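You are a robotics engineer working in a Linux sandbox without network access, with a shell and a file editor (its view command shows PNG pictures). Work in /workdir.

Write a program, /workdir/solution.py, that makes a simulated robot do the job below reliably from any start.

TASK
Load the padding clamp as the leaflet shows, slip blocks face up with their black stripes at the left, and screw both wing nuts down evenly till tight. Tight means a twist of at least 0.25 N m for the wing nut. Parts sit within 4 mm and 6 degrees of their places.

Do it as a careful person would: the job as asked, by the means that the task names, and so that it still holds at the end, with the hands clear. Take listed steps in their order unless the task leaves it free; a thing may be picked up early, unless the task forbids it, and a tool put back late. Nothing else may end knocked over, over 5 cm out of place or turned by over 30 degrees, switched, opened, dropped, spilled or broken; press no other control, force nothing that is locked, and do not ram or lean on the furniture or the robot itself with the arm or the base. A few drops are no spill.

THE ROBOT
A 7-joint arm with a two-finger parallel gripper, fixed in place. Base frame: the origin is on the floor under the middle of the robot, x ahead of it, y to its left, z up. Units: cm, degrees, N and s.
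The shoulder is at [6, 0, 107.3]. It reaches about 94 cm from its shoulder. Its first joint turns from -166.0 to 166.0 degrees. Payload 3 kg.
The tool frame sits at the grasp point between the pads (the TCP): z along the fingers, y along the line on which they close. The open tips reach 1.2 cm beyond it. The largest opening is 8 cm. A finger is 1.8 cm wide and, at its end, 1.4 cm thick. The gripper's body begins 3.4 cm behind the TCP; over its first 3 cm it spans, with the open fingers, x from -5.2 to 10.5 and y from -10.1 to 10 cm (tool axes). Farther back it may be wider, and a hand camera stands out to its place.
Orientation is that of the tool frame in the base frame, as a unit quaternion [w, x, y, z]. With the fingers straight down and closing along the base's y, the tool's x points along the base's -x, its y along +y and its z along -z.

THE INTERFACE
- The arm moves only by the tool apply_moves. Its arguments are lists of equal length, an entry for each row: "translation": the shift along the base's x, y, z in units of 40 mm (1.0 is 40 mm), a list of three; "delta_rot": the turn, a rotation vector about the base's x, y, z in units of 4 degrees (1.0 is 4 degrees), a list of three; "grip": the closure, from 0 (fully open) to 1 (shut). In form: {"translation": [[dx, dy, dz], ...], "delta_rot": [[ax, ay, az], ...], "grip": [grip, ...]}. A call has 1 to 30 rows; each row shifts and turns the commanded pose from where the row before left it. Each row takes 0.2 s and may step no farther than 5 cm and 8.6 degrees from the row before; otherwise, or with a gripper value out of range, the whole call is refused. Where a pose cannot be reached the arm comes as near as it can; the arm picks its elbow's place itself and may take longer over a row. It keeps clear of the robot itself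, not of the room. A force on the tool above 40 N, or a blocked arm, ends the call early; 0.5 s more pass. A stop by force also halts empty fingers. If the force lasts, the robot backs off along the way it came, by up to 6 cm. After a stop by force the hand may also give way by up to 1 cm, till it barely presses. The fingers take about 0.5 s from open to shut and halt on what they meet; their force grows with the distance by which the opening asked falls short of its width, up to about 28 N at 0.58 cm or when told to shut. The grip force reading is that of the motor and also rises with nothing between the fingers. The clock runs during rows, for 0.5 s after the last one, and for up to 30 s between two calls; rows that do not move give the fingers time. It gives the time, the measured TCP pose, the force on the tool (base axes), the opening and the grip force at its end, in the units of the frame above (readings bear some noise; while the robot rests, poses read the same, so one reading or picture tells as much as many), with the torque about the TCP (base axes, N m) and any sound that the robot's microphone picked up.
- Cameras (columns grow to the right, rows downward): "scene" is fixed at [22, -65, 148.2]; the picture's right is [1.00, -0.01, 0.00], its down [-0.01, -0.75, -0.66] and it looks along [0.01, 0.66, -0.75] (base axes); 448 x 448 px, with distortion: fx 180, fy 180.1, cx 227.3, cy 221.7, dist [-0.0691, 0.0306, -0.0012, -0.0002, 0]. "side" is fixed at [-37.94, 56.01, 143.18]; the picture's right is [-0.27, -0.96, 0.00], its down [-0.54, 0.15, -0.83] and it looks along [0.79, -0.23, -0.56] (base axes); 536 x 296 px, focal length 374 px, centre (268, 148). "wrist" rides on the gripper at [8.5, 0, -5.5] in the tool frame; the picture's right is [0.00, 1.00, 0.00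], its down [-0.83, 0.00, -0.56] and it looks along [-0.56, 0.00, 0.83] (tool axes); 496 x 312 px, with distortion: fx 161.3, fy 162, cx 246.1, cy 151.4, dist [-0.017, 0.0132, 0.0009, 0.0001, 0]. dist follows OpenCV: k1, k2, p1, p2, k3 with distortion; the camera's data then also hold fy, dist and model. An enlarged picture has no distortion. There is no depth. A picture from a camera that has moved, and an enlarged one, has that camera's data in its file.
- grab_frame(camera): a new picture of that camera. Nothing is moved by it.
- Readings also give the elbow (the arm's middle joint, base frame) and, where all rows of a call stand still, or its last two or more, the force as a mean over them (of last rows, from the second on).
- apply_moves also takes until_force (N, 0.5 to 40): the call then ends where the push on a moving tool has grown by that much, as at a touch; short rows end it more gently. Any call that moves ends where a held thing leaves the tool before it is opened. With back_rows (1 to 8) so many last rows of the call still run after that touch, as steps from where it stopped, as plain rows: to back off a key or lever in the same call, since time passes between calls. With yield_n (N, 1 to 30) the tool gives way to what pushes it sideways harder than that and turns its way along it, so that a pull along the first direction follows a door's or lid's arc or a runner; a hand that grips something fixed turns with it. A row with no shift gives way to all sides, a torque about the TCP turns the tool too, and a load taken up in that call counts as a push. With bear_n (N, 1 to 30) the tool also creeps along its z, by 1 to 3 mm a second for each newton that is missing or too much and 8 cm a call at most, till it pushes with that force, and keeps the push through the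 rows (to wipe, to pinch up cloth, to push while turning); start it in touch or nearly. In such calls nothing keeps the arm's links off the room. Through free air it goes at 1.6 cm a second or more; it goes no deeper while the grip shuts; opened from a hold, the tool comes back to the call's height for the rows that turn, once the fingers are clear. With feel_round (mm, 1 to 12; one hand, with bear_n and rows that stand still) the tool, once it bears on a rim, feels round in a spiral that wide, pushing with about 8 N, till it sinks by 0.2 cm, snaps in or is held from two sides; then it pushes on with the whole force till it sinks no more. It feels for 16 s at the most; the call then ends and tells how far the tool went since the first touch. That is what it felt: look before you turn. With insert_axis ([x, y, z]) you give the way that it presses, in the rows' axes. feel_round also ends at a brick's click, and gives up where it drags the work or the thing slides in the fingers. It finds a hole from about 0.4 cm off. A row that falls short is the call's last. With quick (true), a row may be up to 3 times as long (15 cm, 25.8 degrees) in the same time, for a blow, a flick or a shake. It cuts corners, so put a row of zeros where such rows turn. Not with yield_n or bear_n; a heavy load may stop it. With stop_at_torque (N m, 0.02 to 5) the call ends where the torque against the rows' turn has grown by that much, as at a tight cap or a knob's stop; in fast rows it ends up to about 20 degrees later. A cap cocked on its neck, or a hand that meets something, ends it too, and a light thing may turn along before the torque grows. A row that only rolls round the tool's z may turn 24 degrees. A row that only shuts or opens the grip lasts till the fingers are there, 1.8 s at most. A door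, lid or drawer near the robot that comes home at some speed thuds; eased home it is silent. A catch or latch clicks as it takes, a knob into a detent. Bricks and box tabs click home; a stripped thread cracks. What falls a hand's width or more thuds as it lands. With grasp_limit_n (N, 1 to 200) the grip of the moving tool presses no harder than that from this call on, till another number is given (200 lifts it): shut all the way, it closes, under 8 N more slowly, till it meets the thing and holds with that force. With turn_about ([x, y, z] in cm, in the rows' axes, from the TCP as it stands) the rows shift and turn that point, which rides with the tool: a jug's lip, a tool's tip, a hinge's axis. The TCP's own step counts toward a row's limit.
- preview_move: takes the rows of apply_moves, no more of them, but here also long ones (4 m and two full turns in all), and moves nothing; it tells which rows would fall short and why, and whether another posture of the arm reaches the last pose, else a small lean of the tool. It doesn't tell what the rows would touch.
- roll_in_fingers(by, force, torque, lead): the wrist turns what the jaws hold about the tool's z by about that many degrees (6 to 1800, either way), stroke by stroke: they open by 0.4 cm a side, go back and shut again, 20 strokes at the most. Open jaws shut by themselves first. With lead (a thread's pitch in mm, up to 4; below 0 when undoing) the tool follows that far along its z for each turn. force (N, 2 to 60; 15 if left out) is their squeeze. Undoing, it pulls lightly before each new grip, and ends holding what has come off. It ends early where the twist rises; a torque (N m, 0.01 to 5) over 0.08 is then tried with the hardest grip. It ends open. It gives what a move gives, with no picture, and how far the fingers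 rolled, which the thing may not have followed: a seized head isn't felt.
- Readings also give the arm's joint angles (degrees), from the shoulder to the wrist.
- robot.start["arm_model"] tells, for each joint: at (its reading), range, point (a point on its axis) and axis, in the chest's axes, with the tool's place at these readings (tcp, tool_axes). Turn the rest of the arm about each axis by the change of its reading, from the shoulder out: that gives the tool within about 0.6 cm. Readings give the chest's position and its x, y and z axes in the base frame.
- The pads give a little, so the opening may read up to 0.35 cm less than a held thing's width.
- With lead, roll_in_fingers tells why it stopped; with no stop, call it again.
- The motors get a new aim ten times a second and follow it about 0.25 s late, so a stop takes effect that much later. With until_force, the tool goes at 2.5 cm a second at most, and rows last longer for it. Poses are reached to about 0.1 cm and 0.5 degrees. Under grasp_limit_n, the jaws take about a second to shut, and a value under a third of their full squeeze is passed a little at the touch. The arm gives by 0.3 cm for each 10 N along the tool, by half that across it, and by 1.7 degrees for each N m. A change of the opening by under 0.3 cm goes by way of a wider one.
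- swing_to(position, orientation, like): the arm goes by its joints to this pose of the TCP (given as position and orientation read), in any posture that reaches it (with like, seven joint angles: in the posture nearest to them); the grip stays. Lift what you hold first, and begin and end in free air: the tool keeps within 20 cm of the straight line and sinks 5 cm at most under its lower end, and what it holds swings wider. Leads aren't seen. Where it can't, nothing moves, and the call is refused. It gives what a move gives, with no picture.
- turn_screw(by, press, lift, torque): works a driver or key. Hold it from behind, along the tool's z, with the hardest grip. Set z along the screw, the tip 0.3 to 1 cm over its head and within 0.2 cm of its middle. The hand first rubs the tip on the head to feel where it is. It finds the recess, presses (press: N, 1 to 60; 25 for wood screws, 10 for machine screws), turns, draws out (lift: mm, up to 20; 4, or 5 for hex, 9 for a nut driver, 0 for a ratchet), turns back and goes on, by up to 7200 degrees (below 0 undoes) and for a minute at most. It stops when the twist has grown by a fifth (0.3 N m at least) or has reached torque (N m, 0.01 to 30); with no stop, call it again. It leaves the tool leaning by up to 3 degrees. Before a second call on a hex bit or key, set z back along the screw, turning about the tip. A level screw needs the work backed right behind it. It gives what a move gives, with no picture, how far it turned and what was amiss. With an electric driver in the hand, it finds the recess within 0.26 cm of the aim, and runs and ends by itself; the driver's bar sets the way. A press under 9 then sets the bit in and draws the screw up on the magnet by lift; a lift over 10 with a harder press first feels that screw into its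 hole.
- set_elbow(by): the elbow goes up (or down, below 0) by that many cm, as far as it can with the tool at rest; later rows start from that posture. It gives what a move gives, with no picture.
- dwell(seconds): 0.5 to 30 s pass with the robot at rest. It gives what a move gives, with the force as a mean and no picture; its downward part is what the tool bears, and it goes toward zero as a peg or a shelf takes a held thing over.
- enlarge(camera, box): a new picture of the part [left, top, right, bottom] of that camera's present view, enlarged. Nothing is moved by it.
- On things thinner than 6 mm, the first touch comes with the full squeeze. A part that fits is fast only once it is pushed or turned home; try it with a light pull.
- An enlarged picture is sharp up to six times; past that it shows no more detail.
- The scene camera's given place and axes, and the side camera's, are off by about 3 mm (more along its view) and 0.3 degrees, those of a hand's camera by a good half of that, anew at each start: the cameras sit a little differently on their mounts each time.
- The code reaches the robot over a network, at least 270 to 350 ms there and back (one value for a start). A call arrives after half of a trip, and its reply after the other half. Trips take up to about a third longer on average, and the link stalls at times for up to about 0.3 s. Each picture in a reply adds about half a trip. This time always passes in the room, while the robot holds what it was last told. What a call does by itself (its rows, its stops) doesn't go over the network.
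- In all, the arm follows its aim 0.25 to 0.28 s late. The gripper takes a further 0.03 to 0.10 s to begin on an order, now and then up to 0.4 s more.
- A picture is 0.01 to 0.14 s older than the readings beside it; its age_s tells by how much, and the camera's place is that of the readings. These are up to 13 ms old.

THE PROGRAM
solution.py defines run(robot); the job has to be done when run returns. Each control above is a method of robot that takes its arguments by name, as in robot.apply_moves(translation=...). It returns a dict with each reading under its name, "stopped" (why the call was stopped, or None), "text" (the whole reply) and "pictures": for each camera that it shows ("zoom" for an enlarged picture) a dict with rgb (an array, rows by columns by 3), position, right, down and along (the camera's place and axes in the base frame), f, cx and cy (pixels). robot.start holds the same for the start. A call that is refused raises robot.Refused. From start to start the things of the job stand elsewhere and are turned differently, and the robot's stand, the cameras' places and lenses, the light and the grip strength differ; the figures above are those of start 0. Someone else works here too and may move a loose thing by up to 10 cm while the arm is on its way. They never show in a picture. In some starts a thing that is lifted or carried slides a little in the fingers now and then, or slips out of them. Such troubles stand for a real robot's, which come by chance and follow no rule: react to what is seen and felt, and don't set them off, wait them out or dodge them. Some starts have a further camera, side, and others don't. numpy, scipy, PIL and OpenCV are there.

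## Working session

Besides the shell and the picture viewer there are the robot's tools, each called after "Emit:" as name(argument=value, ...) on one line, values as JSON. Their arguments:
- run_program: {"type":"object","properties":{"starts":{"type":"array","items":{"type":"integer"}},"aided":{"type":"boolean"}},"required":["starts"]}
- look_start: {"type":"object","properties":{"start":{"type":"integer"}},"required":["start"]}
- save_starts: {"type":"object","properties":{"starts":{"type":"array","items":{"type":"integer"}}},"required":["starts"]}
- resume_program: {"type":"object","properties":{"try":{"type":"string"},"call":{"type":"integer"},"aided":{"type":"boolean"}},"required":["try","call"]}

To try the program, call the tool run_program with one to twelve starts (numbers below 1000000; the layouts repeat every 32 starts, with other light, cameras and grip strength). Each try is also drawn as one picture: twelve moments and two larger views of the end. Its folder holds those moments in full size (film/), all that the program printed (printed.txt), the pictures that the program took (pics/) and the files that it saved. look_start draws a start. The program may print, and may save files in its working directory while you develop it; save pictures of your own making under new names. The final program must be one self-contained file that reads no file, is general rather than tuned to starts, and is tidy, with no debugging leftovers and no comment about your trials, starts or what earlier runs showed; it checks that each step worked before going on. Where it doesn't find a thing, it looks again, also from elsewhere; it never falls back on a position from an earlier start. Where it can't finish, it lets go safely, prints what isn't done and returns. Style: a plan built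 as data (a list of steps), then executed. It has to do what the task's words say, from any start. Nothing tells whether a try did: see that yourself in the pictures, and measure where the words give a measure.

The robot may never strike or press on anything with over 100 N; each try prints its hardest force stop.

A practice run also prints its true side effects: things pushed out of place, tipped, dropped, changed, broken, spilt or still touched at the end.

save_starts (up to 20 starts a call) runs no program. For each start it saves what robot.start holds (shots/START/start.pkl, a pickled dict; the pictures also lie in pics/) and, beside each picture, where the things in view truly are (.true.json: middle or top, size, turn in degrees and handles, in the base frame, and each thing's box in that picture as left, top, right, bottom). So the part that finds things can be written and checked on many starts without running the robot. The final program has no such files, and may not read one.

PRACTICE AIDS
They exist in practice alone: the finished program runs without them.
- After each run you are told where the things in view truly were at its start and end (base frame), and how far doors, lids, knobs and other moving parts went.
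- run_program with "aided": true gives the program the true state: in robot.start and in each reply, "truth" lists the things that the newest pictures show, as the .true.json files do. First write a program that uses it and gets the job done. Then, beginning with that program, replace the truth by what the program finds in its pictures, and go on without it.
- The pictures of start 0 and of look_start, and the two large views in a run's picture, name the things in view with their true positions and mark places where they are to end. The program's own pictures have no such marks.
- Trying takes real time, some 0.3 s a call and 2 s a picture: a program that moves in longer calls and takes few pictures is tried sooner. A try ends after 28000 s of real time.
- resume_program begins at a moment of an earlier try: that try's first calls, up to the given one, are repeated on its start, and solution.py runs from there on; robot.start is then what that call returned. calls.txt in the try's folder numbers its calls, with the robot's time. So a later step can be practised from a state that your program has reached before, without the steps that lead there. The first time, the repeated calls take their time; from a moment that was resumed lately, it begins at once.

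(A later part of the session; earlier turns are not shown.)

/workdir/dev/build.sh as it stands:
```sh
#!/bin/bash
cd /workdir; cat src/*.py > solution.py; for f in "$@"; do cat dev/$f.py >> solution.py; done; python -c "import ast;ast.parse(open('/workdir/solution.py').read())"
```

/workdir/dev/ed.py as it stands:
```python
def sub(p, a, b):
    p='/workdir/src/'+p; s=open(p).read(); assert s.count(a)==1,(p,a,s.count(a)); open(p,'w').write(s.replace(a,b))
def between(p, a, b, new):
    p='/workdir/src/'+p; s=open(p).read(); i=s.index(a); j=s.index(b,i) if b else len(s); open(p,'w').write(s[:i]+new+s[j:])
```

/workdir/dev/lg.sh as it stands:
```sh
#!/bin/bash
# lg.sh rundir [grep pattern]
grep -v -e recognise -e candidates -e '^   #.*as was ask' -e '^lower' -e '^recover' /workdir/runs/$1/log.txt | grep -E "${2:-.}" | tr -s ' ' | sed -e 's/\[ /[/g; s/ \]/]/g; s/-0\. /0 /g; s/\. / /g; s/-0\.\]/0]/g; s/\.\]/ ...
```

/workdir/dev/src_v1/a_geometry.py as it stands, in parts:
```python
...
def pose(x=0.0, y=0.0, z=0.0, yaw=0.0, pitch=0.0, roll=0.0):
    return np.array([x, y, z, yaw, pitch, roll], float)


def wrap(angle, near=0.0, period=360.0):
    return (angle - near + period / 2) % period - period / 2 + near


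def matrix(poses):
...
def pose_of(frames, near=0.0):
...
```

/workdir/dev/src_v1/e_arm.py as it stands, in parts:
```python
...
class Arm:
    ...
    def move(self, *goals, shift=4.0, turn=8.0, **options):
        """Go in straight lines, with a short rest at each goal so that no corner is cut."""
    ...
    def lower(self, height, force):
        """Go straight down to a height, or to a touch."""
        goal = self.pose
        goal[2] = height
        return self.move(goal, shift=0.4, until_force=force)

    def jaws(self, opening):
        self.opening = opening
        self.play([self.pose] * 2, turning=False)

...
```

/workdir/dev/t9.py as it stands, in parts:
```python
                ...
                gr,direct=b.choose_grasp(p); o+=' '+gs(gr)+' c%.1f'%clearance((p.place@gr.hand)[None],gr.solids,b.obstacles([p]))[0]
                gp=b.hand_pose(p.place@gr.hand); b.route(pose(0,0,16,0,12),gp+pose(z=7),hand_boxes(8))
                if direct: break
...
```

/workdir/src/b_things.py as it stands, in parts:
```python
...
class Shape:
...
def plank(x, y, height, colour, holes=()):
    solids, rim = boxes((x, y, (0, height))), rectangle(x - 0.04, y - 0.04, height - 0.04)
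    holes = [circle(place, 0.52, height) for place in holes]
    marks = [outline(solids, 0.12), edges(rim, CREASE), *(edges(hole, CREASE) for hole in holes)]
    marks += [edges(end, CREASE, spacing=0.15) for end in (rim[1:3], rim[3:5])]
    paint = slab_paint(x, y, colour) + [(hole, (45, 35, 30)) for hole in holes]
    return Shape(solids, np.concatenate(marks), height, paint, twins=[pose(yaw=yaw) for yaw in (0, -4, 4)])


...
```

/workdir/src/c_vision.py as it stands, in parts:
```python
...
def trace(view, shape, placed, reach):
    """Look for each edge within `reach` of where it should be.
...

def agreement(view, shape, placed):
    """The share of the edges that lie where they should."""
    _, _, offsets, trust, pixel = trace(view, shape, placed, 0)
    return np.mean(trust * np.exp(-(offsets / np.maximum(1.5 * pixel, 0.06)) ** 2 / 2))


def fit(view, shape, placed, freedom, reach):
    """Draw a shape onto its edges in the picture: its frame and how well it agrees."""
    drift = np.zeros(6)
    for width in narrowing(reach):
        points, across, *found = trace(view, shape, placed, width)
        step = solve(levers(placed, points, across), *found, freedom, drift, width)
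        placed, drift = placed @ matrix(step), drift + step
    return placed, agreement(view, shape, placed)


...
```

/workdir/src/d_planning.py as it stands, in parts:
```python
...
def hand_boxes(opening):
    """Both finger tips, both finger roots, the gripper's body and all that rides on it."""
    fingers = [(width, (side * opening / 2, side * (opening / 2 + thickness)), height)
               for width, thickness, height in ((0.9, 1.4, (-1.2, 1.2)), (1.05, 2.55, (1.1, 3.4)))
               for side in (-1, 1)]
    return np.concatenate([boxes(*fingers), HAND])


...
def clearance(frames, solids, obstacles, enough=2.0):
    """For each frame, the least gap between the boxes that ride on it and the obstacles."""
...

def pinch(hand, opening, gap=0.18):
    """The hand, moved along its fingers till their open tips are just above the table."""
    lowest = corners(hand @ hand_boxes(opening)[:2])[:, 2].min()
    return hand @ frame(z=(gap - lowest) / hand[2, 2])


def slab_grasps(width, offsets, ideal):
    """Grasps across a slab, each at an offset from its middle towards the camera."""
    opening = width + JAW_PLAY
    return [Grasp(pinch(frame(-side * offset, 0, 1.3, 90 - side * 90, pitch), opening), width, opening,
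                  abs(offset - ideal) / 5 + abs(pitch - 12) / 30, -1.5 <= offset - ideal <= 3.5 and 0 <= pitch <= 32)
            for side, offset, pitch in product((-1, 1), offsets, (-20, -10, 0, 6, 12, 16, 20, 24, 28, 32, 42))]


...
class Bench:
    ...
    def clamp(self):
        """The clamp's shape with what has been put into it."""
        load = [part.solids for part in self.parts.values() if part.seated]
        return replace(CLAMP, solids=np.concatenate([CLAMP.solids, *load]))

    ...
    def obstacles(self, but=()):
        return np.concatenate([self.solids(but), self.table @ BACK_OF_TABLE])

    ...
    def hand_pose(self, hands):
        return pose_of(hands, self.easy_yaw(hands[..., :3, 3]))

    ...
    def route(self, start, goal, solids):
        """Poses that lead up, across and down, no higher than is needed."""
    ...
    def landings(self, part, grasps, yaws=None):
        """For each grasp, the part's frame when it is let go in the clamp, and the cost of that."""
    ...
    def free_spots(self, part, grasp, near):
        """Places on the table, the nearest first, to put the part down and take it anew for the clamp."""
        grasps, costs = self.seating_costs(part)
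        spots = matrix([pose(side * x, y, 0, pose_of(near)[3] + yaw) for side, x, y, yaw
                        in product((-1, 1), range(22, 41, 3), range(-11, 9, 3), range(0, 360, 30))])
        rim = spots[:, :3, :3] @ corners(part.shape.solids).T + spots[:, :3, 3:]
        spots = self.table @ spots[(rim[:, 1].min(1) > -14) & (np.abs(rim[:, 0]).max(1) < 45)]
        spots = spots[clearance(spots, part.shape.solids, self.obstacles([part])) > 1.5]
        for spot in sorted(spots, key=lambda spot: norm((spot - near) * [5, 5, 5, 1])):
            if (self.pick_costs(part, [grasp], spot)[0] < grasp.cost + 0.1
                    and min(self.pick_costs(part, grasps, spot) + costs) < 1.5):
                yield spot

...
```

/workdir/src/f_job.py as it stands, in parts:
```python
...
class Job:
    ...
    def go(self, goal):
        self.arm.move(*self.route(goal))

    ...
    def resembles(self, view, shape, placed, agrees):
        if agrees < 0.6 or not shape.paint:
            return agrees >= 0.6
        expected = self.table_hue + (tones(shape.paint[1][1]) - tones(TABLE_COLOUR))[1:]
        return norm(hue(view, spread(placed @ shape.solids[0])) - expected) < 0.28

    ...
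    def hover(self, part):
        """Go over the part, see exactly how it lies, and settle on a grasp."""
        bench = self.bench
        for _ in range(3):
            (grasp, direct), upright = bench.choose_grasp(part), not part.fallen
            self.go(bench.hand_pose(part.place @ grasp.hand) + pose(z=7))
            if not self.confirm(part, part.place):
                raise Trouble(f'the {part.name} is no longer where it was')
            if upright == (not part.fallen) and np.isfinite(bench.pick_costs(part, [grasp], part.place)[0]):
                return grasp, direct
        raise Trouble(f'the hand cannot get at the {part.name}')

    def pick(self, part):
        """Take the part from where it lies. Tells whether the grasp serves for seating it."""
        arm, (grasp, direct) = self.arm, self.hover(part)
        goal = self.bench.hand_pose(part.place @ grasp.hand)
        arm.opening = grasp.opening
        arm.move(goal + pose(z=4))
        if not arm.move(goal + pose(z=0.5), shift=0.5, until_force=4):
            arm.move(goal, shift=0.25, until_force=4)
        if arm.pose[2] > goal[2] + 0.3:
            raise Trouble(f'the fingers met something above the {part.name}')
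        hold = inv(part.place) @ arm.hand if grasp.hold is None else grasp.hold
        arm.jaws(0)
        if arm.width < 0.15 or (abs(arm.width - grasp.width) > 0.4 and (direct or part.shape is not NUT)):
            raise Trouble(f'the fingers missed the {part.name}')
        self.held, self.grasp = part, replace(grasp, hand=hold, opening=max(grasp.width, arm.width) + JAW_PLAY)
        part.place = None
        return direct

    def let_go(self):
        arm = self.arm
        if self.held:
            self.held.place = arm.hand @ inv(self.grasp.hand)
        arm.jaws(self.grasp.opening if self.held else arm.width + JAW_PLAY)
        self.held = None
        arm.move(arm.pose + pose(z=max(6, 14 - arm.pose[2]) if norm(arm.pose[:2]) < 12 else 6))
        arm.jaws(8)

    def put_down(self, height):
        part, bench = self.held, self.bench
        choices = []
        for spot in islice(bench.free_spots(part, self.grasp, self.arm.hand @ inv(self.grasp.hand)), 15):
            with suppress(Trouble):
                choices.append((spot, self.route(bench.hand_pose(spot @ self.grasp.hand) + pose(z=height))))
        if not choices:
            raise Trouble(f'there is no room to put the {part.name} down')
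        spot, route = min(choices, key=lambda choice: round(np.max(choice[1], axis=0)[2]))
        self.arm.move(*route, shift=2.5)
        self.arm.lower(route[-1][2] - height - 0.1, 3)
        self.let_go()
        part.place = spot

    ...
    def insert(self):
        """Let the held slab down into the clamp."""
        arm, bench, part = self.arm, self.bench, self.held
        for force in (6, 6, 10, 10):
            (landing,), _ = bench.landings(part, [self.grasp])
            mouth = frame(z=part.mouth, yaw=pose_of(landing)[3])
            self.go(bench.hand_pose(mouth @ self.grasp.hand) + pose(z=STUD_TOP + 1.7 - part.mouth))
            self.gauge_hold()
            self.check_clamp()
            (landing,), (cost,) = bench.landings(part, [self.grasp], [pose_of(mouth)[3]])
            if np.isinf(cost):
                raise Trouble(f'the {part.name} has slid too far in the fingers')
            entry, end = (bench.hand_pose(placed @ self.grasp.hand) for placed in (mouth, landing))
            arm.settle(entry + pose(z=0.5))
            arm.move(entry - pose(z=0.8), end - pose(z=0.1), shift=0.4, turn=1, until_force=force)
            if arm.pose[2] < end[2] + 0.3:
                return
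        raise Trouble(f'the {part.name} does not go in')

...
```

View /workdir/pics/v.png

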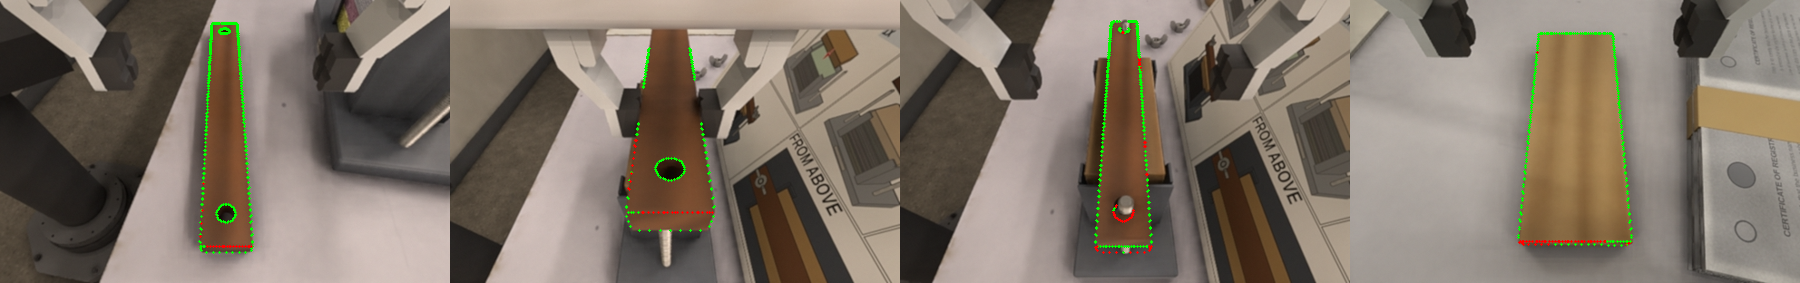

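```bash
cd /workdir/dev && cat > e.py <<'EOF'
from ed import *
between('c_vision.py', 'def agreement(', 'def fit(', '''def agreement(view, shape, placed):
    """The share of the edges that lie where they should; the shape's ends count as much as its sides."""
    _, across, offsets, trust, pixel = trace(view, shape, placed, 0)
    met = trust * np.exp(-(offsets / np.maximum(1.5 * pixel, 0.06)) ** 2 / 2)
    weights = (across @ placed[:3, :2]) ** 2
    return np.sqrt(np.prod(met @ weights / (weights.sum(0) + 0.01)))


''')
sub('b_things.py', '''    return Shape(solids, np.concatenate(marks), height, paint, twins=[pose(yaw=yaw) for yaw in (0, -4, 4)])''',
'''    return Shape(solids, np.concatenate(marks), height, paint,
                 twins=[pose(slide, yaw=yaw) for slide, yaw in product((0, -1.1, 1.1), (0, -4, 4))])''')
sub('f_job.py', 'if agrees < 0.6 or not shape.paint:', 'if agrees < 0.55 or not shape.paint:')
sub('d_planning.py', 'def pinch(hand, opening, gap=0.18):', 'def pinch(hand, opening, gap=0.2):')
sub('d_planning.py', '90 - side * 90, pitch), opening), width, opening,', '90 - side * 90, pitch), opening, 0.3), width, opening,')
sub('f_job.py', 'self.arm.lower(route[-1][2] - height - 0.1, 3)', 'self.arm.lower(route[-1][2] - height + 0.05, 3)')
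sub('d_planning.py', '''        """Places on the table, the nearest first, to put the part down and take it anew for the clamp."""''',
 '''        """Places to put the part down and take it anew for the clamp; near ones off the table's edge come first."""''')
between('d_planning.py', '        spots = self.table @ spots[(rim', '            if (self.pick_costs', '''        spots, front = self.table @ spots, rim[:, 1].min(1)
        free = (front > -14) & (np.abs(rim[:, 0]).max(1) < 45)
        free &= clearance(spots, part.shape.solids, self.obstacles([part])) > 1.5
        ranks = norm((spots - near) * [5, 5, 5, 1], axis=(1, 2)) + 3 * np.maximum(-4 - front, 0)
        for spot in spots[free][ranks[free].argsort()]:
''')
sub('f_job.py', '''            (landing,), _ = bench.landings(part, [self.grasp])
''', '''            nearest = wrap(0, pose_of(arm.hand @ inv(self.grasp.hand))[3], part.shape.period)
            (landing,), _ = bench.landings(part, [self.grasp], [nearest, nearest + part.shape.period])
''')
sub('f_job.py', '''        arm.move(arm.pose + pose(z=max(6, 14 - arm.pose[2]) if norm(arm.pose[:2]) < 12 else 6))
''', '''        if arm.pose[2] < 20:
            arm.move(arm.pose + pose(z=max(6, 14 - arm.pose[2]) if norm(arm.pose[:2]) < 19 else 6))
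''')
sub('f_job.py', '''            self.go(bench.hand_pose(part.place @ grasp.hand) + pose(z=7))
''', '''            above = bench.hand_pose(part.place @ grasp.hand) + [pose(z=height) for height in (7, 9, 11, 13)]
            self.go(above[np.argmax(clearance(matrix(above), hand_boxes(8), bench.obstacles()) > 0.3)])
''')
sub('f_job.py', '''        arm.opening = grasp.opening
        arm.move(goal + pose(z=4))''', '''        arm.jaws(grasp.opening)
        arm.move(goal + pose(z=4))''')
EOF
python e.py; sed -i 's/gp+pose(z=7),hand_boxes(8))/gp+pose(z=13),hand_boxes(8))/; s/^            if .>. in o and.*/            if ">" in o: out.append(o.split(")")[0])/' t9.py; python t9.py | cut -c1-200
```

```text
0 C o9.0 p-0 c1.5 h10>(25,7 4.5s
1 R o0.0 p-5 y0 r0 w1.8 a0.0 c0.2 c1.6 h2>(-34,7 2.3s
2 C o9.0 p-0 c1.1 h2>(25,4 2.1s
3 Y o-3.1 p12 c1.6 h2>(-25,1 | L o-0.0 p-0 y-180 r0 w1.8 a1.3 c0.5 c0.9 h2>(-34,7 | R o0.3 p-25 y-75 r-5 w4.1 a-0.0 c3.4 c1.0 h3>(-28,7 3.3s
4 C o10.8 p-0 c1.0 h2>(25,4 2.2s
5 Y o-1.6 p12 c1.1 h6>(-37,1 | C o9.0 p-0 c1.2 h2>(25,4 | R o0.0 p-5 y0 r0 w1.8 a0.0 c0.2 c2.0 h2>(-37,7 3.2s
6 C o10.8 p6 c1.2 h2>(25,4 | R o-0.0 p-0 y105 r13 w4.1 a-0.0 c3.6 c1.0 h3>(-31,7 3.2s
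7 Y o-3.1 p12 c0.9 h6>(-34,1 | R o-0.4 p30 y-90 r5 w4.1 a-0.0 c2.1 c1.3 h3>(-28,7 2.6s
8 Y o-1.6 p16 c1.2 h2>(-25,1 | C o10.8 p-0 c1.7 h2>(25,4 | R o0.1 p-20 y-180 r0 w1.8 a0.0 c1.0 c1.2 h2>(-28,7 3.0s
9 C o-11.0 p24 c1.1 h2>(25,4 | R o0.0 p-5 y-180 r5 w1.8 a1.3 c1.2 c1.1 h2>(-31,7 2.9s
10 C o10.1 p-10 c1.3 h2>(25,4 2.3s
11 C o-10.9 p12 c1.4 h2>(31,1 | L o-0.2 p25 y165 r-0 w1.8 a0.0 c2.0 c1.2 h2>(-22,1 | R o0.1 p-20 y90 r-0 w4.1 a-0.0 c1.4 c1.4 h2>(-28,7 4.3s
12 C o10.7 p12 c0.9 h2>(-28,-2 | L o-0.0 p-0 y0 r-5 w1.8 a0.0 c0.3 c1.5 h2>(-37,7 3.3s
13 C o10.8 p-0 c1.1 h2>(28,-2 2.2s
14 Y o-5.1 p16 c1.2 h2>(-22,1 | C o-11.0 p24 c1.2 h2>(31,1 2.8s
15 C o10.8 p-0 c1.3 h2>(25,4 | L o-0.1 p5 y90 r-5 w4.1 a1.5 c1.6 c1.2 h3>(-28,7 2.8s
16 R o2.0 p-5 y0 r17 w0.6 a-0.0 c2.3 c1.0 h3>(-28,7 2.5s
17 C o10.8 p6 c1.5 h2>(25,4 | L o0.1 p-15 y90 r0 w4.1 a-0.0 c1.1 c1.3 h2>(-28,7 | R o-0.7 p45 y165 r5 w1.8 a2.6 c4.7 c1.0 h3>(-28,7 3.5s
18 C o8.0 p-0 c1.4 h2>(28,1 | R o-0.3 p35 y90 r-0 w4.1 a-0.0 c2.1 c1.0 h2>(-28,7 2.7s
19 C o10.8 p-0 c1.1 h2>(28,-2 | R o0.1 p-15 y-180 r-0 w1.8 a0.0 c0.8 c2.0 h2>(-37,7 3.2s
20 Y o-3.1 p16 c1.1 h6>(-25,4 | C o9.0 p6 c1.3 h8>(25,7 4.0s
21 C o-10.9 p16 c1.1 h2>(-28,-2 | L o-0.0 p10 y97 r0 w4.1 a-0.0 c1.6 c1.0 h2>(-25,-2 4.4s
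22 C o-11.1 p28 c1.2 h2>(-28,-5 | R o-0.3 p30 y-180 r5 w1.8 a0.0 c1.8 c0.9 h2>(-34,7 3.6s
23  1.7s
24 C o10.8 p6 c1.1 h2>(28,-2 | R o0.4 p-25 y-90 r5 w4.1 a1.5 c2.6 c0.6 h3>(-28,7 3.3s
25 C o-11.1 p28 c1.0 h2>(28,-2 | L o-0.1 p10 y-90 r-5 w4.1 a-0.0 c1.1 c1.4 h2>(-31,7 | R o-0.6 p40 y-90 r-5 w4.1 a1.5 c3.3 c1.0 h3>(-28,7 3.7s
26 P o1.6 p-10 c2.0 h2>(40,4 | C o-10.9 p12 c1.3 h2>(-22,-8 3.0s
27 C o-10.9 p16 c1.2 h2>(-28,1 | L o-0.0 p10 y90 r0 w4.1 a-0.0 c0.9 c1.2 h2>(-34,7 | R o2.1 p-25 y-20 r-9 w1.4 a0.0 c3.7 c1.2 h3>(-25,7 3.8s
28 R o2.0 p-5 y-180 r17 w0.6 a-0.0 c2.3 c1.1 h3>(-28,7 2.5s
29 Y o-3.1 p12 c0.8 h2>(-31,1 | C o11.0 p-20 c1.1 h2>(28,1 | L o-0.1 p15 y0 r0 w1.8 a0.0 c0.8 c1.2 h2>(-31,7 | R o0.1 p-5 y105 r5 w4.1 a1.5 c3.1 c0.8 h3>(-31,7 4.9s
30 R o1.8 p-10 y-160 r-0 w1.4 a0.0 c2.7 c1.3 h2>(-28,7 2.9s
31 C o10.8 p6 c1.4 h2>(28,1 2.5s
```

```bash
cd /workdir/dev && cat > e.py <<'EOF'
from ed import *
between('d_planning.py', '        free = (front > -14)', '        for spot in spots[free]', '''        room = clearance(spots, part.shape.solids, self.obstacles([part]), 4.0)
        free = (front > -14) & (np.abs(rim[:, 0]).max(1) < 45) & (room > 1.5)
        ranks = norm((spots - near) * [5, 5, 5, 1], axis=(1, 2)) - 3 * (np.minimum(front, -4) + np.minimum(room, 4))
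''')
sub('d_planning.py', '''Places to put the part down and take it anew for the clamp; near ones off the table's edge come first.''',
 '''Places to put the part down and take it anew: first those near by, with room, off the table's edge.''')
EOF
python e.py; python t9.py | grep -o -e '^[0-9]* ' -e '[A-Z] o' -e 'h[0-9]*>([-0-9,]*' -e '!!.*' | tr '\n' ' ' | sed 's/ o / /g'; cd ..; dev/build.sh spy hook
```

```text
0  C h10>(28,4 1  R h2>(-34,7 2  C h2>(28,4 3  Y h2>(-25,1 L h2>(-34,7 R h3>(-28,7 4  C h2>(28,4 5  Y h6>(-28,1 C h2>(28,-2 R h2>(-37,7 6  C h2>(28,1 R h3>(-31,7 7  Y h6>(-34,1 R h3>(-28,7 8  Y h2>(-25,1 C h2>(28,-2 R h2>(-28,7 9  C h2>(28,-2 R h2>(-31,7 10  C h2>(28,-2 11  C h2>(31,1 L h2>(-22,1 R h2>(-28,7 12  C h2>(-28,-2 L h2>(-37,7 13  C h2>(28,-2 14  Y h2>(-28,1 C h2>(28,-2 15  C h2>(28,-2 L h3>(-28,7 16  R h3>(-28,7 17  C h2>(28,-2 L h2>(-28,7 R h3>(-28,7 18  C h2>(28,1 R h2>(-28,7 19  C h2>(28,-2 R h2>(-37,7 20  Y h6>(-28,4 C h8>(28,4 21  C h2>(-31,1 L h2>(-25,-2 22  C h2>(-28,-5 R h2>(-34,7 23  24  C h2>(28,-2 R h3>(-28,7 25  C h2>(28,-2 L h2>(-31,7 R h3>(-31,7 26  P h2>(40,4 C h2>(-22,-8 27  C h2>(28,-2 L h2>(-34,7 R h3>(-28,7 28  R h3>(-28,7 29  Y h2>(-31,1 C h2>(28,1 L h2>(-31,7 R h3>(-31,7 30  R h2>(-28,7 31  C h2>(28,1 
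```

Emit:
run_program(starts=[79,83,84,85,87,90,95,106,107,67,70,71])

```text
start 79: the program ran to its end; ended at 847 s after 379 calls; force stops 0; side effects: none; picture: runs/041_start79/film.png
truly, at the start (base frame, cm): yellow slip block middle [11.1, 69.1, 76.8], turned -17.0 degrees; pink slip block middle [10.0, 51.8, 76.8], turned -49.0 degrees; white slip block middle [48.8, 16.0, 76.8], turned 149.0 degrees; green slip block middle [53.4, 24.4, 76.8], turned -43.0 degrees; plywood pressing board middle [67.8, 23.8, 76.8], turned -50.0 degrees; brown clamp bar middle [31.7, 32.5, 76.7], turned -47.0 degrees; wing nut middle [26.7, 75.0, 77.0], turned -117.0 degrees; wing nut middle [24.7, 65.9, 77.0], turned 58.0 degrees
truly, at the end (base frame, cm): yellow slip block middle [37.0, 41.2, 78.4], turned -45.0 degrees; pink slip block middle [17.6, 57.2, 76.8], turned -45.0 degrees; white slip block middle [48.8, 16.0, 76.8], turned 149.0 degrees; green slip block middle [53.4, 24.4, 76.8], turned -43.0 degrees; plywood pressing board middle [67.8, 23.8, 76.8], turned -50.0 degrees; brown clamp bar middle [31.7, 32.5, 76.7], turned -47.0 degrees; wing nut middle [26.7, 75.0, 77.0], turned -117.0 degrees; wing nut middle [24.7, 65.9, 77.0], turned 58.0 degrees; padding clamp middle [36.9, 41.2, 81.9], turned -45.0 degrees; leaflet middle [48.8, 53.1, 89.3], turned -45.0 degrees; red wrapped booklet pack middle [59.7, 67.3, 98.1], turned 135.0 degrees
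Not done: lay in the pink slip block; lay in the white slip block; lay in the green slip block; lay on the pressing board; put the clamp bar over the studs; start the right wing nut; start the left wing nut; screw both wing nuts down evenly till tight; take the hand away

start 83: the program ran to its end; ended at 960 s after 422 calls; force stops 0; side effects: none; picture: runs/041_start83/film.png
truly, at the start (base frame, cm): yellow slip block middle [35.3, 56.5, 76.8], turned -36.0 degrees; pink slip block middle [21.0, 55.1, 76.8], turned 105.0 degrees; white slip block middle [57.4, 18.0, 76.8], turned -52.0 degrees; green slip block middle [66.0, 26.1, 76.8], turned -49.0 degrees; plywood pressing board middle [79.7, 19.0, 76.8], turned 39.0 degrees; brown clamp bar middle [43.0, 33.3, 76.7], turned -47.0 degrees; wing nut middle [35.9, 70.8, 77.0], turned -46.0 degrees; wing nut middle [34.4, 78.7, 77.0], turned -87.0 degrees
truly, at the end (base frame, cm): yellow slip block middle [51.2, 41.1, 78.3], turned -44.0 degrees; pink slip block middle [51.2, 41.1, 79.9], turned -45.0 degrees; white slip block middle [51.1, 41.2, 81.5], turned -45.0 degrees; green slip block middle [51.0, 41.3, 83.1], turned -45.0 degrees; plywood pressing board middle [51.1, 41.0, 84.7], turned -45.0 degrees; brown clamp bar middle [51.0, 41.1, 86.2], turned -45.0 degrees; wing nut middle [58.0, 34.2, 88.0], turned -55.0 degrees; wing nut middle [44.1, 48.1, 88.0], turned -108.0 degrees; leaflet middle [62.4, 52.9, 89.3], turned -44.0 degrees; padding clamp middle [51.1, 41.2, 81.9], turned -45.0 degrees; red wrapped booklet pack middle [73.9, 67.3, 98.1], turned 135.0 degrees; red wrapped booklet pack middle [73.9, 67.5, 94.7], turned 135.0 degrees
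The clamp is loaded and both wing nuts are tight.

start 84: the program ran to its end; ended at 1034 s after 453 calls; force stops 0; side effects: none; picture: runs/041_start84/film.png
truly, at the start (base frame, cm): yellow slip block middle [30.9, 54.8, 76.8], turned -67.0 degrees; pink slip block middle [23.5, 46.7, 76.8], turned -52.0 degrees; white slip block middle [57.0, 14.8, 76.8], turned -36.0 degrees; green slip block middle [63.8, 21.4, 76.8], turned -41.0 degrees; plywood pressing board middle [75.7, 22.2, 76.8], turned -49.0 degrees; brown clamp bar middle [38.7, 30.4, 76.7], turned -35.0 degrees; wing nut middle [16.8, 60.8, 77.0], turned 141.0 degrees; wing nut middle [22.4, 67.8, 77.0], turned -150.0 degrees; padding clamp middle [47.5, 37.6, 81.9], turned -45.0 degrees
truly, at the end (base frame, cm): yellow slip block middle [47.5, 37.7, 78.3], turned -45.0 degrees; pink slip block middle [47.5, 37.6, 79.9], turned -45.0 degrees; white slip block middle [47.5, 37.4, 81.5], turned -45.0 degrees; green slip block middle [47.6, 37.6, 83.1], turned -45.0 degrees; plywood pressing board middle [47.4, 37.5, 84.7], turned -45.0 degrees; brown clamp bar middle [47.5, 37.5, 86.2], turned -45.0 degrees; wing nut middle [54.4, 30.7, 88.0], turned 102.0 degrees; wing nut middle [40.5, 44.5, 88.0], turned -96.0 degrees; leaflet middle [59.4, 49.5, 89.3], turned -45.0 degrees; padding clamp middle [47.5, 37.6, 81.9], turned -45.0 degrees; red wrapped booklet pack middle [70.3, 63.8, 98.1], turned 135.0 degrees; red wrapped booklet pack middle [70.4, 63.9, 94.7], turned 135.0 degrees
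The clamp is loaded and both wing nuts are tight.

start 85: the program ran to its end; ended at 908 s after 394 calls; force stops 0; side effects: none; picture: runs/041_start85/film.png
truly, at the start (base frame, cm): yellow slip block middle [15.1, 63.9, 76.8], turned 140.0 degrees; pink slip block middle [13.0, 49.7, 76.8], turned -47.0 degrees; white slip block middle [48.5, 13.1, 76.8], turned -48.0 degrees; green slip block middle [57.5, 21.4, 76.8], turned -57.0 degrees; plywood pressing board middle [62.0, 8.1, 76.8], turned -128.0 degrees; brown clamp bar middle [33.4, 31.5, 76.7], turned -40.0 degrees; wing nut middle [28.8, 53.1, 77.0], turned -46.0 degrees; wing nut middle [27.2, 60.5, 77.0], turned 31.0 degrees; padding clamp middle [40.4, 37.6, 81.9], turned -45.0 degrees
truly, at the end (base frame, cm): yellow slip block middle [40.3, 37.7, 78.3], turned -45.0 degrees; pink slip block middle [40.3, 37.6, 79.9], turned -45.0 degrees; white slip block middle [40.3, 37.7, 81.5], turned -45.0 degrees; green slip block middle [40.5, 37.7, 83.1], turned -45.0 degrees; plywood pressing board middle [40.4, 37.7, 84.7], turned -45.0 degrees; brown clamp bar middle [40.4, 37.7, 86.2], turned -45.0 degrees; wing nut middle [47.3, 30.7, 88.0], turned 100.0 degrees; wing nut middle [33.5, 44.6, 88.0], turned 79.0 degrees; padding clamp middle [40.4, 37.6, 81.9], turned -45.0 degrees; leaflet middle [52.4, 49.5, 89.3], turned -45.0 degrees; red wrapped booklet pack middle [63.3, 63.8, 98.1], turned 135.0 degrees; red wrapped booklet pack middle [63.3, 63.9, 94.7], turned 135.0 degrees
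The clamp is loaded and both wing nuts are tight.

start 87: the program ran to its end; ended at 859 s after 374 calls; force stops 0; side effects: none; picture: runs/041_start87/film.png
truly, at the start (base frame, cm): yellow slip block middle [23.0, 59.8, 76.8], turned -42.0 degrees; pink slip block middle [12.8, 58.1, 76.8], turned 130.0 degrees; white slip block middle [49.1, 22.6, 76.8], turned 149.0 degrees; green slip block middle [58.7, 27.9, 76.8], turned -51.0 degrees; plywood pressing board middle [72.2, 30.8, 76.8], turned 126.0 degrees; brown clamp bar middle [28.2, 44.7, 76.7], turned 133.0 degrees; wing nut middle [23.2, 74.1, 77.0], turned 67.0 degrees; wing nut middle [13.7, 77.4, 77.0], turned -36.0 degrees
truly, at the end (base frame, cm): yellow slip block middle [40.5, 44.8, 78.3], turned -45.0 degrees; pink slip block middle [40.5, 44.6, 79.9], turned -45.0 degrees; white slip block middle [40.4, 44.8, 81.5], turned -45.0 degrees; green slip block middle [40.5, 44.8, 83.1], turned -45.0 degrees; plywood pressing board middle [40.5, 44.7, 84.7], turned 135.0 degrees; brown clamp bar middle [40.4, 44.5, 86.2], turned 135.0 degrees; wing nut middle [33.5, 51.6, 88.0], turned 174.0 degrees; wing nut middle [47.4, 37.7, 88.0], turned -50.0 degrees; leaflet middle [49.2, 59.0, 89.3], turned -44.0 degrees; padding clamp middle [40.4, 44.7, 81.9], turned -45.0 degrees; red wrapped booklet pack middle [63.3, 70.8, 98.1], turned 135.0 degrees; red wrapped booklet pack middle [63.3, 71.0, 94.7], turned 135.0 degrees
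The clamp is loaded and both wing nuts are tight.

start 90: the program ran to its end; ended at 824 s after 357 calls; force stops 0; side effects: none; picture: runs/041_start90/film.png
truly, at the start (base frame, cm): yellow slip block middle [36.9, 61.9, 76.8], turned -43.0 degrees; pink slip block middle [28.3, 54.9, 76.8], turned -45.0 degrees; white slip block middle [62.5, 21.2, 76.8], turned -35.0 degrees; green slip block middle [69.7, 28.0, 76.8], turned -37.0 degrees; plywood pressing board middle [87.2, 20.7, 76.8], turned -137.0 degrees; brown clamp bar middle [45.0, 38.7, 76.7], turned -48.0 degrees; wing nut middle [42.3, 70.8, 77.0], turned 85.0 degrees; wing nut middle [28.2, 69.3, 77.0], turned -165.0 degrees
truly, at the end (base frame, cm): yellow slip block middle [54.6, 44.6, 78.4], turned -45.0 degrees; pink slip block middle [37.6, 58.6, 76.8], turned -45.0 degrees; white slip block middle [62.5, 21.2, 76.8], turned -35.0 degrees; green slip block middle [69.7, 28.0, 76.8], turned -37.0 degrees; plywood pressing board middle [87.2, 20.7, 76.8], turned -137.0 degrees; brown clamp bar middle [45.0, 38.7, 76.7], turned -48.0 degrees; wing nut middle [42.3, 70.8, 77.0], turned 85.0 degrees; wing nut middle [28.2, 69.3, 77.0], turned -165.0 degrees; padding clamp middle [54.6, 44.7, 81.9], turned -45.0 degrees; leaflet middle [66.5, 56.6, 89.3], turned -45.0 degrees; red wrapped booklet pack middle [77.4, 70.8, 98.1], turned 135.0 degrees
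Not done: lay in the pink slip block; lay in the white slip block; lay in the green slip block; lay on the pressing board; put the clamp bar over the studs; start the right wing nut; start the left wing nut; screw both wing nuts down evenly till tight; take the hand away

start 95: the program ran to its end; ended at 949 s after 409 calls; force stops 0; side effects: none; picture: runs/041_start95/film.png
truly, at the start (base frame, cm): yellow slip block middle [27.1, 62.4, 76.8], turned -44.0 degrees; pink slip block middle [22.4, 53.5, 76.8], turned 126.0 degrees; white slip block middle [62.3, 14.8, 76.8], turned 121.0 degrees; green slip block middle [70.0, 24.2, 76.8], turned 128.0 degrees; plywood pressing board middle [78.8, 27.9, 76.8], turned -44.0 degrees; brown clamp bar middle [39.3, 38.2, 76.7], turned -60.0 degrees; wing nut middle [29.3, 71.2, 77.0], turned 48.0 degrees; wing nut middle [24.5, 75.4, 77.0], turned 144.0 degrees; padding clamp middle [47.5, 44.7, 81.9], turned -45.0 degrees
truly, at the end (base frame, cm): yellow slip block middle [47.6, 44.7, 78.3], turned -45.0 degrees; pink slip block middle [47.6, 44.8, 79.9], turned -45.0 degrees; white slip block middle [47.4, 44.8, 81.5], turned -45.0 degrees; green slip block middle [47.5, 44.8, 83.1], turned -45.0 degrees; plywood pressing board middle [47.5, 44.7, 84.7], turned -45.0 degrees; brown clamp bar middle [47.5, 44.7, 86.2], turned -45.0 degrees; wing nut middle [40.6, 51.6, 88.0], turned -104.0 degrees; wing nut middle [54.4, 37.8, 88.0], turned 103.0 degrees; padding clamp middle [47.5, 44.7, 81.9], turned -45.0 degrees; leaflet middle [59.4, 56.6, 89.3], turned -45.0 degrees; red wrapped booklet pack middle [70.3, 70.8, 98.1], turned 135.0 degrees; red wrapped booklet pack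 middle [70.4, 71.0, 94.7], turned 135.0 degrees
The clamp is loaded and both wing nuts are tight.

start 106: the program ran to its end; ended at 988 s after 424 calls; force stops 0; side effects: none; picture: runs/041_start106/film.png
truly, at the start (base frame, cm): yellow slip block middle [28.5, 55.4, 76.8], turned -38.0 degrees; pink slip block middle [24.1, 46.1, 76.8], turned -30.0 degrees; white slip block middle [59.5, 13.8, 76.8], turned -38.0 degrees; green slip block middle [64.7, 22.0, 76.8], turned -42.0 degrees; plywood pressing board middle [83.5, 24.4, 76.8], turned 135.0 degrees; brown clamp bar middle [42.9, 29.7, 76.7], turned -49.0 degrees; wing nut middle [29.3, 66.7, 77.0], turned -53.0 degrees; wing nut middle [18.1, 64.8, 77.0], turned 35.0 degrees; padding clamp middle [47.5, 37.6, 81.9], turned -45.0 degrees; leaflet middle [59.0, 49.2, 89.3], turned -45.0 degrees; red wrapped booklet pack middle [70.3, 63.8, 98.1], turned 135.0 degrees
truly, at the end (base frame, cm): yellow slip block middle [47.6, 37.7, 78.3], turned -45.0 degrees; pink slip block middle [47.5, 37.7, 79.9], turned -45.0 degrees; white slip block middle [47.5, 37.5, 81.5], turned -45.0 degrees; green slip block middle [47.5, 37.5, 83.1], turned -45.0 degrees; plywood pressing board middle [47.3, 37.6, 84.7], turned 135.0 degrees; brown clamp bar middle [47.6, 37.5, 86.2], turned -45.0 degrees; wing nut middle [40.6, 44.6, 87.9], turned -101.0 degrees; wing nut middle [54.4, 30.7, 88.0], turned 111.0 degrees; leaflet middle [59.0, 49.2, 89.3], turned -45.0 degrees; padding clamp middle [47.5, 37.6, 81.9], turned -45.0 degrees; red wrapped booklet pack middle [70.3, 63.8, 98.1], turned 135.0 degrees
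The clamp is loaded and both wing nuts are tight.

start 107: the program ran to its end; ended at 910 s after 393 calls; force stops 0; side effects: none; picture: runs/041_start107/film.png
truly, at the start (base frame, cm): yellow slip block middle [29.2, 58.3, 76.8], turned -45.0 degrees; pink slip block middle [21.5, 50.1, 76.8], turned 139.0 degrees; white slip block middle [58.2, 14.5, 76.8], turned -41.0 degrees; green slip block middle [66.3, 17.9, 76.8], turned -47.0 degrees; plywood pressing board middle [79.9, 22.1, 76.8], turned -104.0 degrees; brown clamp bar middle [41.9, 27.6, 76.7], turned -30.0 degrees; wing nut middle [37.8, 50.7, 77.0], turned 19.0 degrees; wing nut middle [38.8, 66.0, 77.0], turned -108.0 degrees; padding clamp middle [47.5, 37.6, 81.9], turned -45.0 degrees; leaflet middle [59.4, 49.5, 89.3], turned -45.0 degrees
truly, at the end (base frame, cm): yellow slip block middle [47.6, 37.5, 78.3], turned -45.0 degrees; pink slip block middle [47.5, 37.6, 79.9], turned -45.0 degrees; white slip block middle [47.5, 37.5, 81.5], turned -45.0 degrees; green slip block middle [47.6, 37.7, 83.1], turned -46.0 degrees; plywood pressing board middle [47.5, 37.7, 84.7], turned -45.0 degrees; brown clamp bar middle [47.5, 37.6, 86.2], turned 135.0 degrees; wing nut middle [54.5, 30.7, 88.0], turned 92.0 degrees; wing nut middle [40.6, 44.6, 88.0], turned -113.0 degrees; padding clamp middle [47.5, 37.6, 81.9], turned -45.0 degrees; leaflet middle [59.4, 49.5, 89.3], turned -45.0 degrees; red wrapped booklet pack middle [70.3, 63.8, 98.1], turned 135.0 degrees; red wrapped booklet pack middle [70.4, 63.9, 94.7], turned 135.0 degrees
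The clamp is loaded and both wing nuts are tight.

start 67: the program ran to its end; ended at 884 s after 383 calls; force stops 0; side effects: none; picture: runs/041_start67/film.png
truly, at the start (base frame, cm): yellow slip block middle [18.2, 59.2, 76.8], turned -46.0 degrees; pink slip block middle [6.3, 56.1, 76.8], turned -79.0 degrees; white slip block middle [41.8, 19.0, 76.8], turned 122.0 degrees; green slip block middle [47.1, 27.8, 76.8], turned 134.0 degrees; plywood pressing board middle [65.9, 27.2, 76.8], turned -165.0 degrees; brown clamp bar middle [22.6, 39.4, 76.7], turned -36.0 degrees; wing nut middle [26.4, 73.0, 77.0], turned 59.0 degrees; wing nut middle [21.0, 76.0, 77.0], turned 51.0 degrees
truly, at the end (base frame, cm): yellow slip block middle [33.4, 44.7, 78.3], turned -45.0 degrees; pink slip block middle [33.3, 44.6, 79.9], turned -45.0 degrees; white slip block middle [33.4, 44.7, 81.5], turned -45.0 degrees; green slip block middle [33.3, 44.6, 83.1], turned -45.0 degrees; plywood pressing board middle [33.2, 44.6, 84.7], turned 135.0 degrees; brown clamp bar middle [33.5, 44.6, 86.2], turned -45.0 degrees; wing nut middle [26.5, 51.6, 88.0], turned -176.0 degrees; wing nut middle [40.2, 37.7, 88.0], turned -52.0 degrees; padding clamp middle [33.4, 44.7, 81.9], turned -45.0 degrees; leaflet middle [45.3, 56.6, 89.3], turned -45.0 degrees; red wrapped booklet pack middle [56.2, 70.8, 98.1], turned 135.0 degrees; red wrapped booklet pack middle [56.2, 71.0, 94.7], turned 135.0 degrees
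The clamp is loaded and both wing nuts are tight.

start 70: the program ran to its end; ended at 915 s after 403 calls; force stops 0; side effects: none; picture: runs/041_start70/film.png
truly, at the start (base frame, cm): yellow slip block middle [29.0, 67.5, 76.8], turned 141.0 degrees; pink slip block middle [23.9, 53.4, 76.8], turned -76.0 degrees; white slip block middle [60.9, 14.1, 76.8], turned -45.0 degrees; green slip block middle [65.7, 25.7, 76.8], turned -66.0 degrees; plywood pressing board middle [79.7, 16.1, 76.8], turned 47.0 degrees; brown clamp bar middle [46.3, 29.4, 76.7], turned 141.0 degrees; wing nut middle [42.6, 75.0, 77.0], turned -144.0 degrees; wing nut middle [29.8, 75.6, 77.0], turned -42.0 degrees
truly, at the end (base frame, cm): yellow slip block middle [51.1, 41.3, 78.3], turned -45.0 degrees; pink slip block middle [51.0, 41.2, 79.9], turned -45.0 degrees; white slip block middle [51.0, 41.1, 81.5], turned -45.0 degrees; green slip block middle [50.9, 41.2, 83.1], turned -45.0 degrees; plywood pressing board middle [51.0, 41.2, 84.7], turned 135.0 degrees; brown clamp bar middle [50.9, 41.2, 86.2], turned 135.0 degrees; wing nut middle [44.1, 48.1, 88.0], turned -107.0 degrees; wing nut middle [58.0, 34.2, 88.0], turned 14.0 degrees; leaflet middle [61.3, 54.6, 89.3], turned -45.0 degrees; padding clamp middle [51.0, 41.2, 81.9], turned -45.0 degrees; red wrapped booklet pack middle [73.9, 67.3, 98.1], turned 135.0 degrees; red wrapped booklet pack middle [73.9, 67.5, 94.7], turned 135.0 degrees
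The clamp is loaded and both wing nuts are tight.

start 71: the program ran to its end; ended at 955 s after 411 calls; force stops 0; side effects: none; picture: runs/041_start71/film.png
truly, at the start (base frame, cm): yellow slip block middle [30.4, 57.3, 76.8], turned -47.0 degrees; pink slip block middle [22.2, 53.8, 76.8], turned -44.0 degrees; white slip block middle [53.8, 16.4, 76.8], turned -39.0 degrees; green slip block middle [67.8, 21.1, 76.8], turned -12.0 degrees; plywood pressing board middle [78.7, 26.6, 76.8], turned -35.0 degrees; brown clamp bar middle [28.7, 38.4, 76.7], turned -43.0 degrees; wing nut middle [36.2, 72.3, 77.0], turned -90.0 degrees; wing nut middle [24.6, 71.0, 77.0], turned -50.0 degrees; padding clamp middle [44.0, 41.2, 81.9], turned -45.0 degrees; leaflet middle [55.9, 53.1, 89.3], turned -45.0 degrees; red wrapped booklet pack middle [66.8, 67.3, 98.1], turned 135.0 degrees; red wrapped booklet pack middle [66.8, 67.5, 94.7], turned 135.0 degrees
truly, at the end (base frame, cm): yellow slip block middle [43.9, 41.2, 78.3], turned -45.0 degrees; pink slip block middle [43.9, 41.0, 79.9], turned -45.0 degrees; white slip block middle [43.9, 41.1, 81.5], turned -45.0 degrees; green slip block middle [43.9, 41.2, 83.1], turned -45.0 degrees; plywood pressing board middle [43.8, 41.1, 84.7], turned -45.0 degrees; brown clamp bar middle [43.9, 41.1, 86.2], turned -45.0 degrees; wing nut middle [37.0, 48.1, 88.0], turned -13.0 degrees; wing nut middle [50.9, 34.2, 88.0], turned -65.0 degrees; leaflet middle [55.9, 53.1, 89.3], turned -45.0 degrees; padding clamp middle [44.0, 41.1, 81.9], turned -45.0 degrees; red wrapped booklet pack middle [66.8, 67.3, 98.1], turned 135.0 degrees; red wrapped booklet pack middle [66.8, 67.5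, 94.7], turned 135.0 degrees
The clamp is loaded and both wing nuts are tight.
```

```bash
cd /workdir; cat > dev/tr.sh <<'EOF'
#!/bin/bash
for d in /workdir/runs/$1_*; do echo "${d##*start}: $(grep -E 'PRINT Trouble|heard|out of reach|^! recover' $d/log.txt | sed -e 's/PRINT Trouble: //; s/stopped in row [0-9]*: //; s/ slip block//; s/; the commanded pose is//' | cut -c1-90 | uniq -c | tr -s ' ' | tr '\n' ';')"; done
EOF
chmod +x dev/tr.sh; dev/tr.sh 041; for s in 79 90; do dev/lg.sh 041_start$s | awk '/G pink/{p=1} p' | head -12; done
```

```text
106:  1 the held thing left the tool now the measured one;
107: 
67: 
70: 
71:  1 the yellow is no longer where it was;
79:  1 the pink is no longer where it was; 1 ! recover #71 the views of the clamp do not agree; 7 the clamp has moved;
83:  1 the fingers missed the green;
84:  1 the fingers met something above the green; 1 the held thing left the tool now the measured one;
85: 
87:  1 the fingers met something above the yellow;
90:  1 the fingers met something above the pink; 1 ! recover #71 the views of the clamp do not agree; 7 the clamp has moved;
95:  1 the green is no longer where it was;
G pink [0.63 0 1.7 -180 16 0] w5.4 c0.3 True
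hover v25 pink q 0.06 [-37.92 -11.08 0 178.6] d [-11.36 -0.44 0 -177.51] 
! pick #55 the pink is no longer where it was
PRINT Trouble: the pink is no longer where it was
recover/follow_clamp v26 padding clamp q 0.65 [-0.03 -0.79 0 0.06] d [-0.03 -0.79 0 0.06] 
! recover #71 the views of the clamp do not agree
check_seat v32 pink q 0.55 [0.09 -0.2 1.65 -0.26 -0.37 0] d [0.09 -0.2 -1.55 -0.26 -0.37 0] 
G pink [0.63 0 1.7 -180 16 0] w5.4 c0.3 True
hover v46 pink q 0.86 [-30.57 -6.96 0 -1.56] d [0.06 -0.05 0 0.05] 
pick #99 t228 [-29.83 -6.98 1.78 178.28 15.86 -0.08] w 5.35 j3 12.8 ([-0.5, 0.4, -0.4], 40.0)
gauge v47 pink q 0.92 [-0.22 -0.02 13.61 0.25 0.22 0.77] d [0.05 0.02 0.04 0.04 0.24 0.76] 
insert/check_clamp v48 padding clamp q 0.42 [0.02 0 0 -0.07] d [0.02 0 0 -0.07] 
G pink [0.63 0 1.7 -180 16 0] w5.4 c0.3 True
hover v23 pink q 0.86 [-25.73 -11.51 0 0.11] d [0.05 -0.05 0 0.17] 
! pick #55 the fingers met something above the pink
PRINT Trouble: the fingers met something above the pink
recover/follow_clamp v24 padding clamp q 0.66 [0.04 -0.92 0 -0.4] d [0.04 -0.92 0 -0.4] 
! recover #71 the views of the clamp do not agree
check_seat v30 pink q 0.64 [-11.61 0.7 1.87 -179.59 -1.34 -0.01] d [-11.61 0.7 -1.33 -179.59 -1.34 -0.01] 
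G pink [0.63 0 1.7 -180 16 0] w5.4 c0.3 True
hover v42 pink q 0.82 [-23.97 -6.01 0 1.63] d [0.04 -0.09 0 0.02] 
pick #96 t226 [-23.33 -6.02 1.67 181.48 16.22 -0.37] w 5.35 j3 18.1 ([-0.6, 0.5, -0.8], 40.2)
gauge v43 pink q 0.90 [0.05 -0.02 13.59 0.24 0.3 0.71] d [-0.01 -0.08 0.05 0.02 0.3 1.14] 
insert/check_clamp v44 padding clamp q 0.35 [-0.07 0.07 0 0.41] d [-0.07 0.07 0 0.41] 
```

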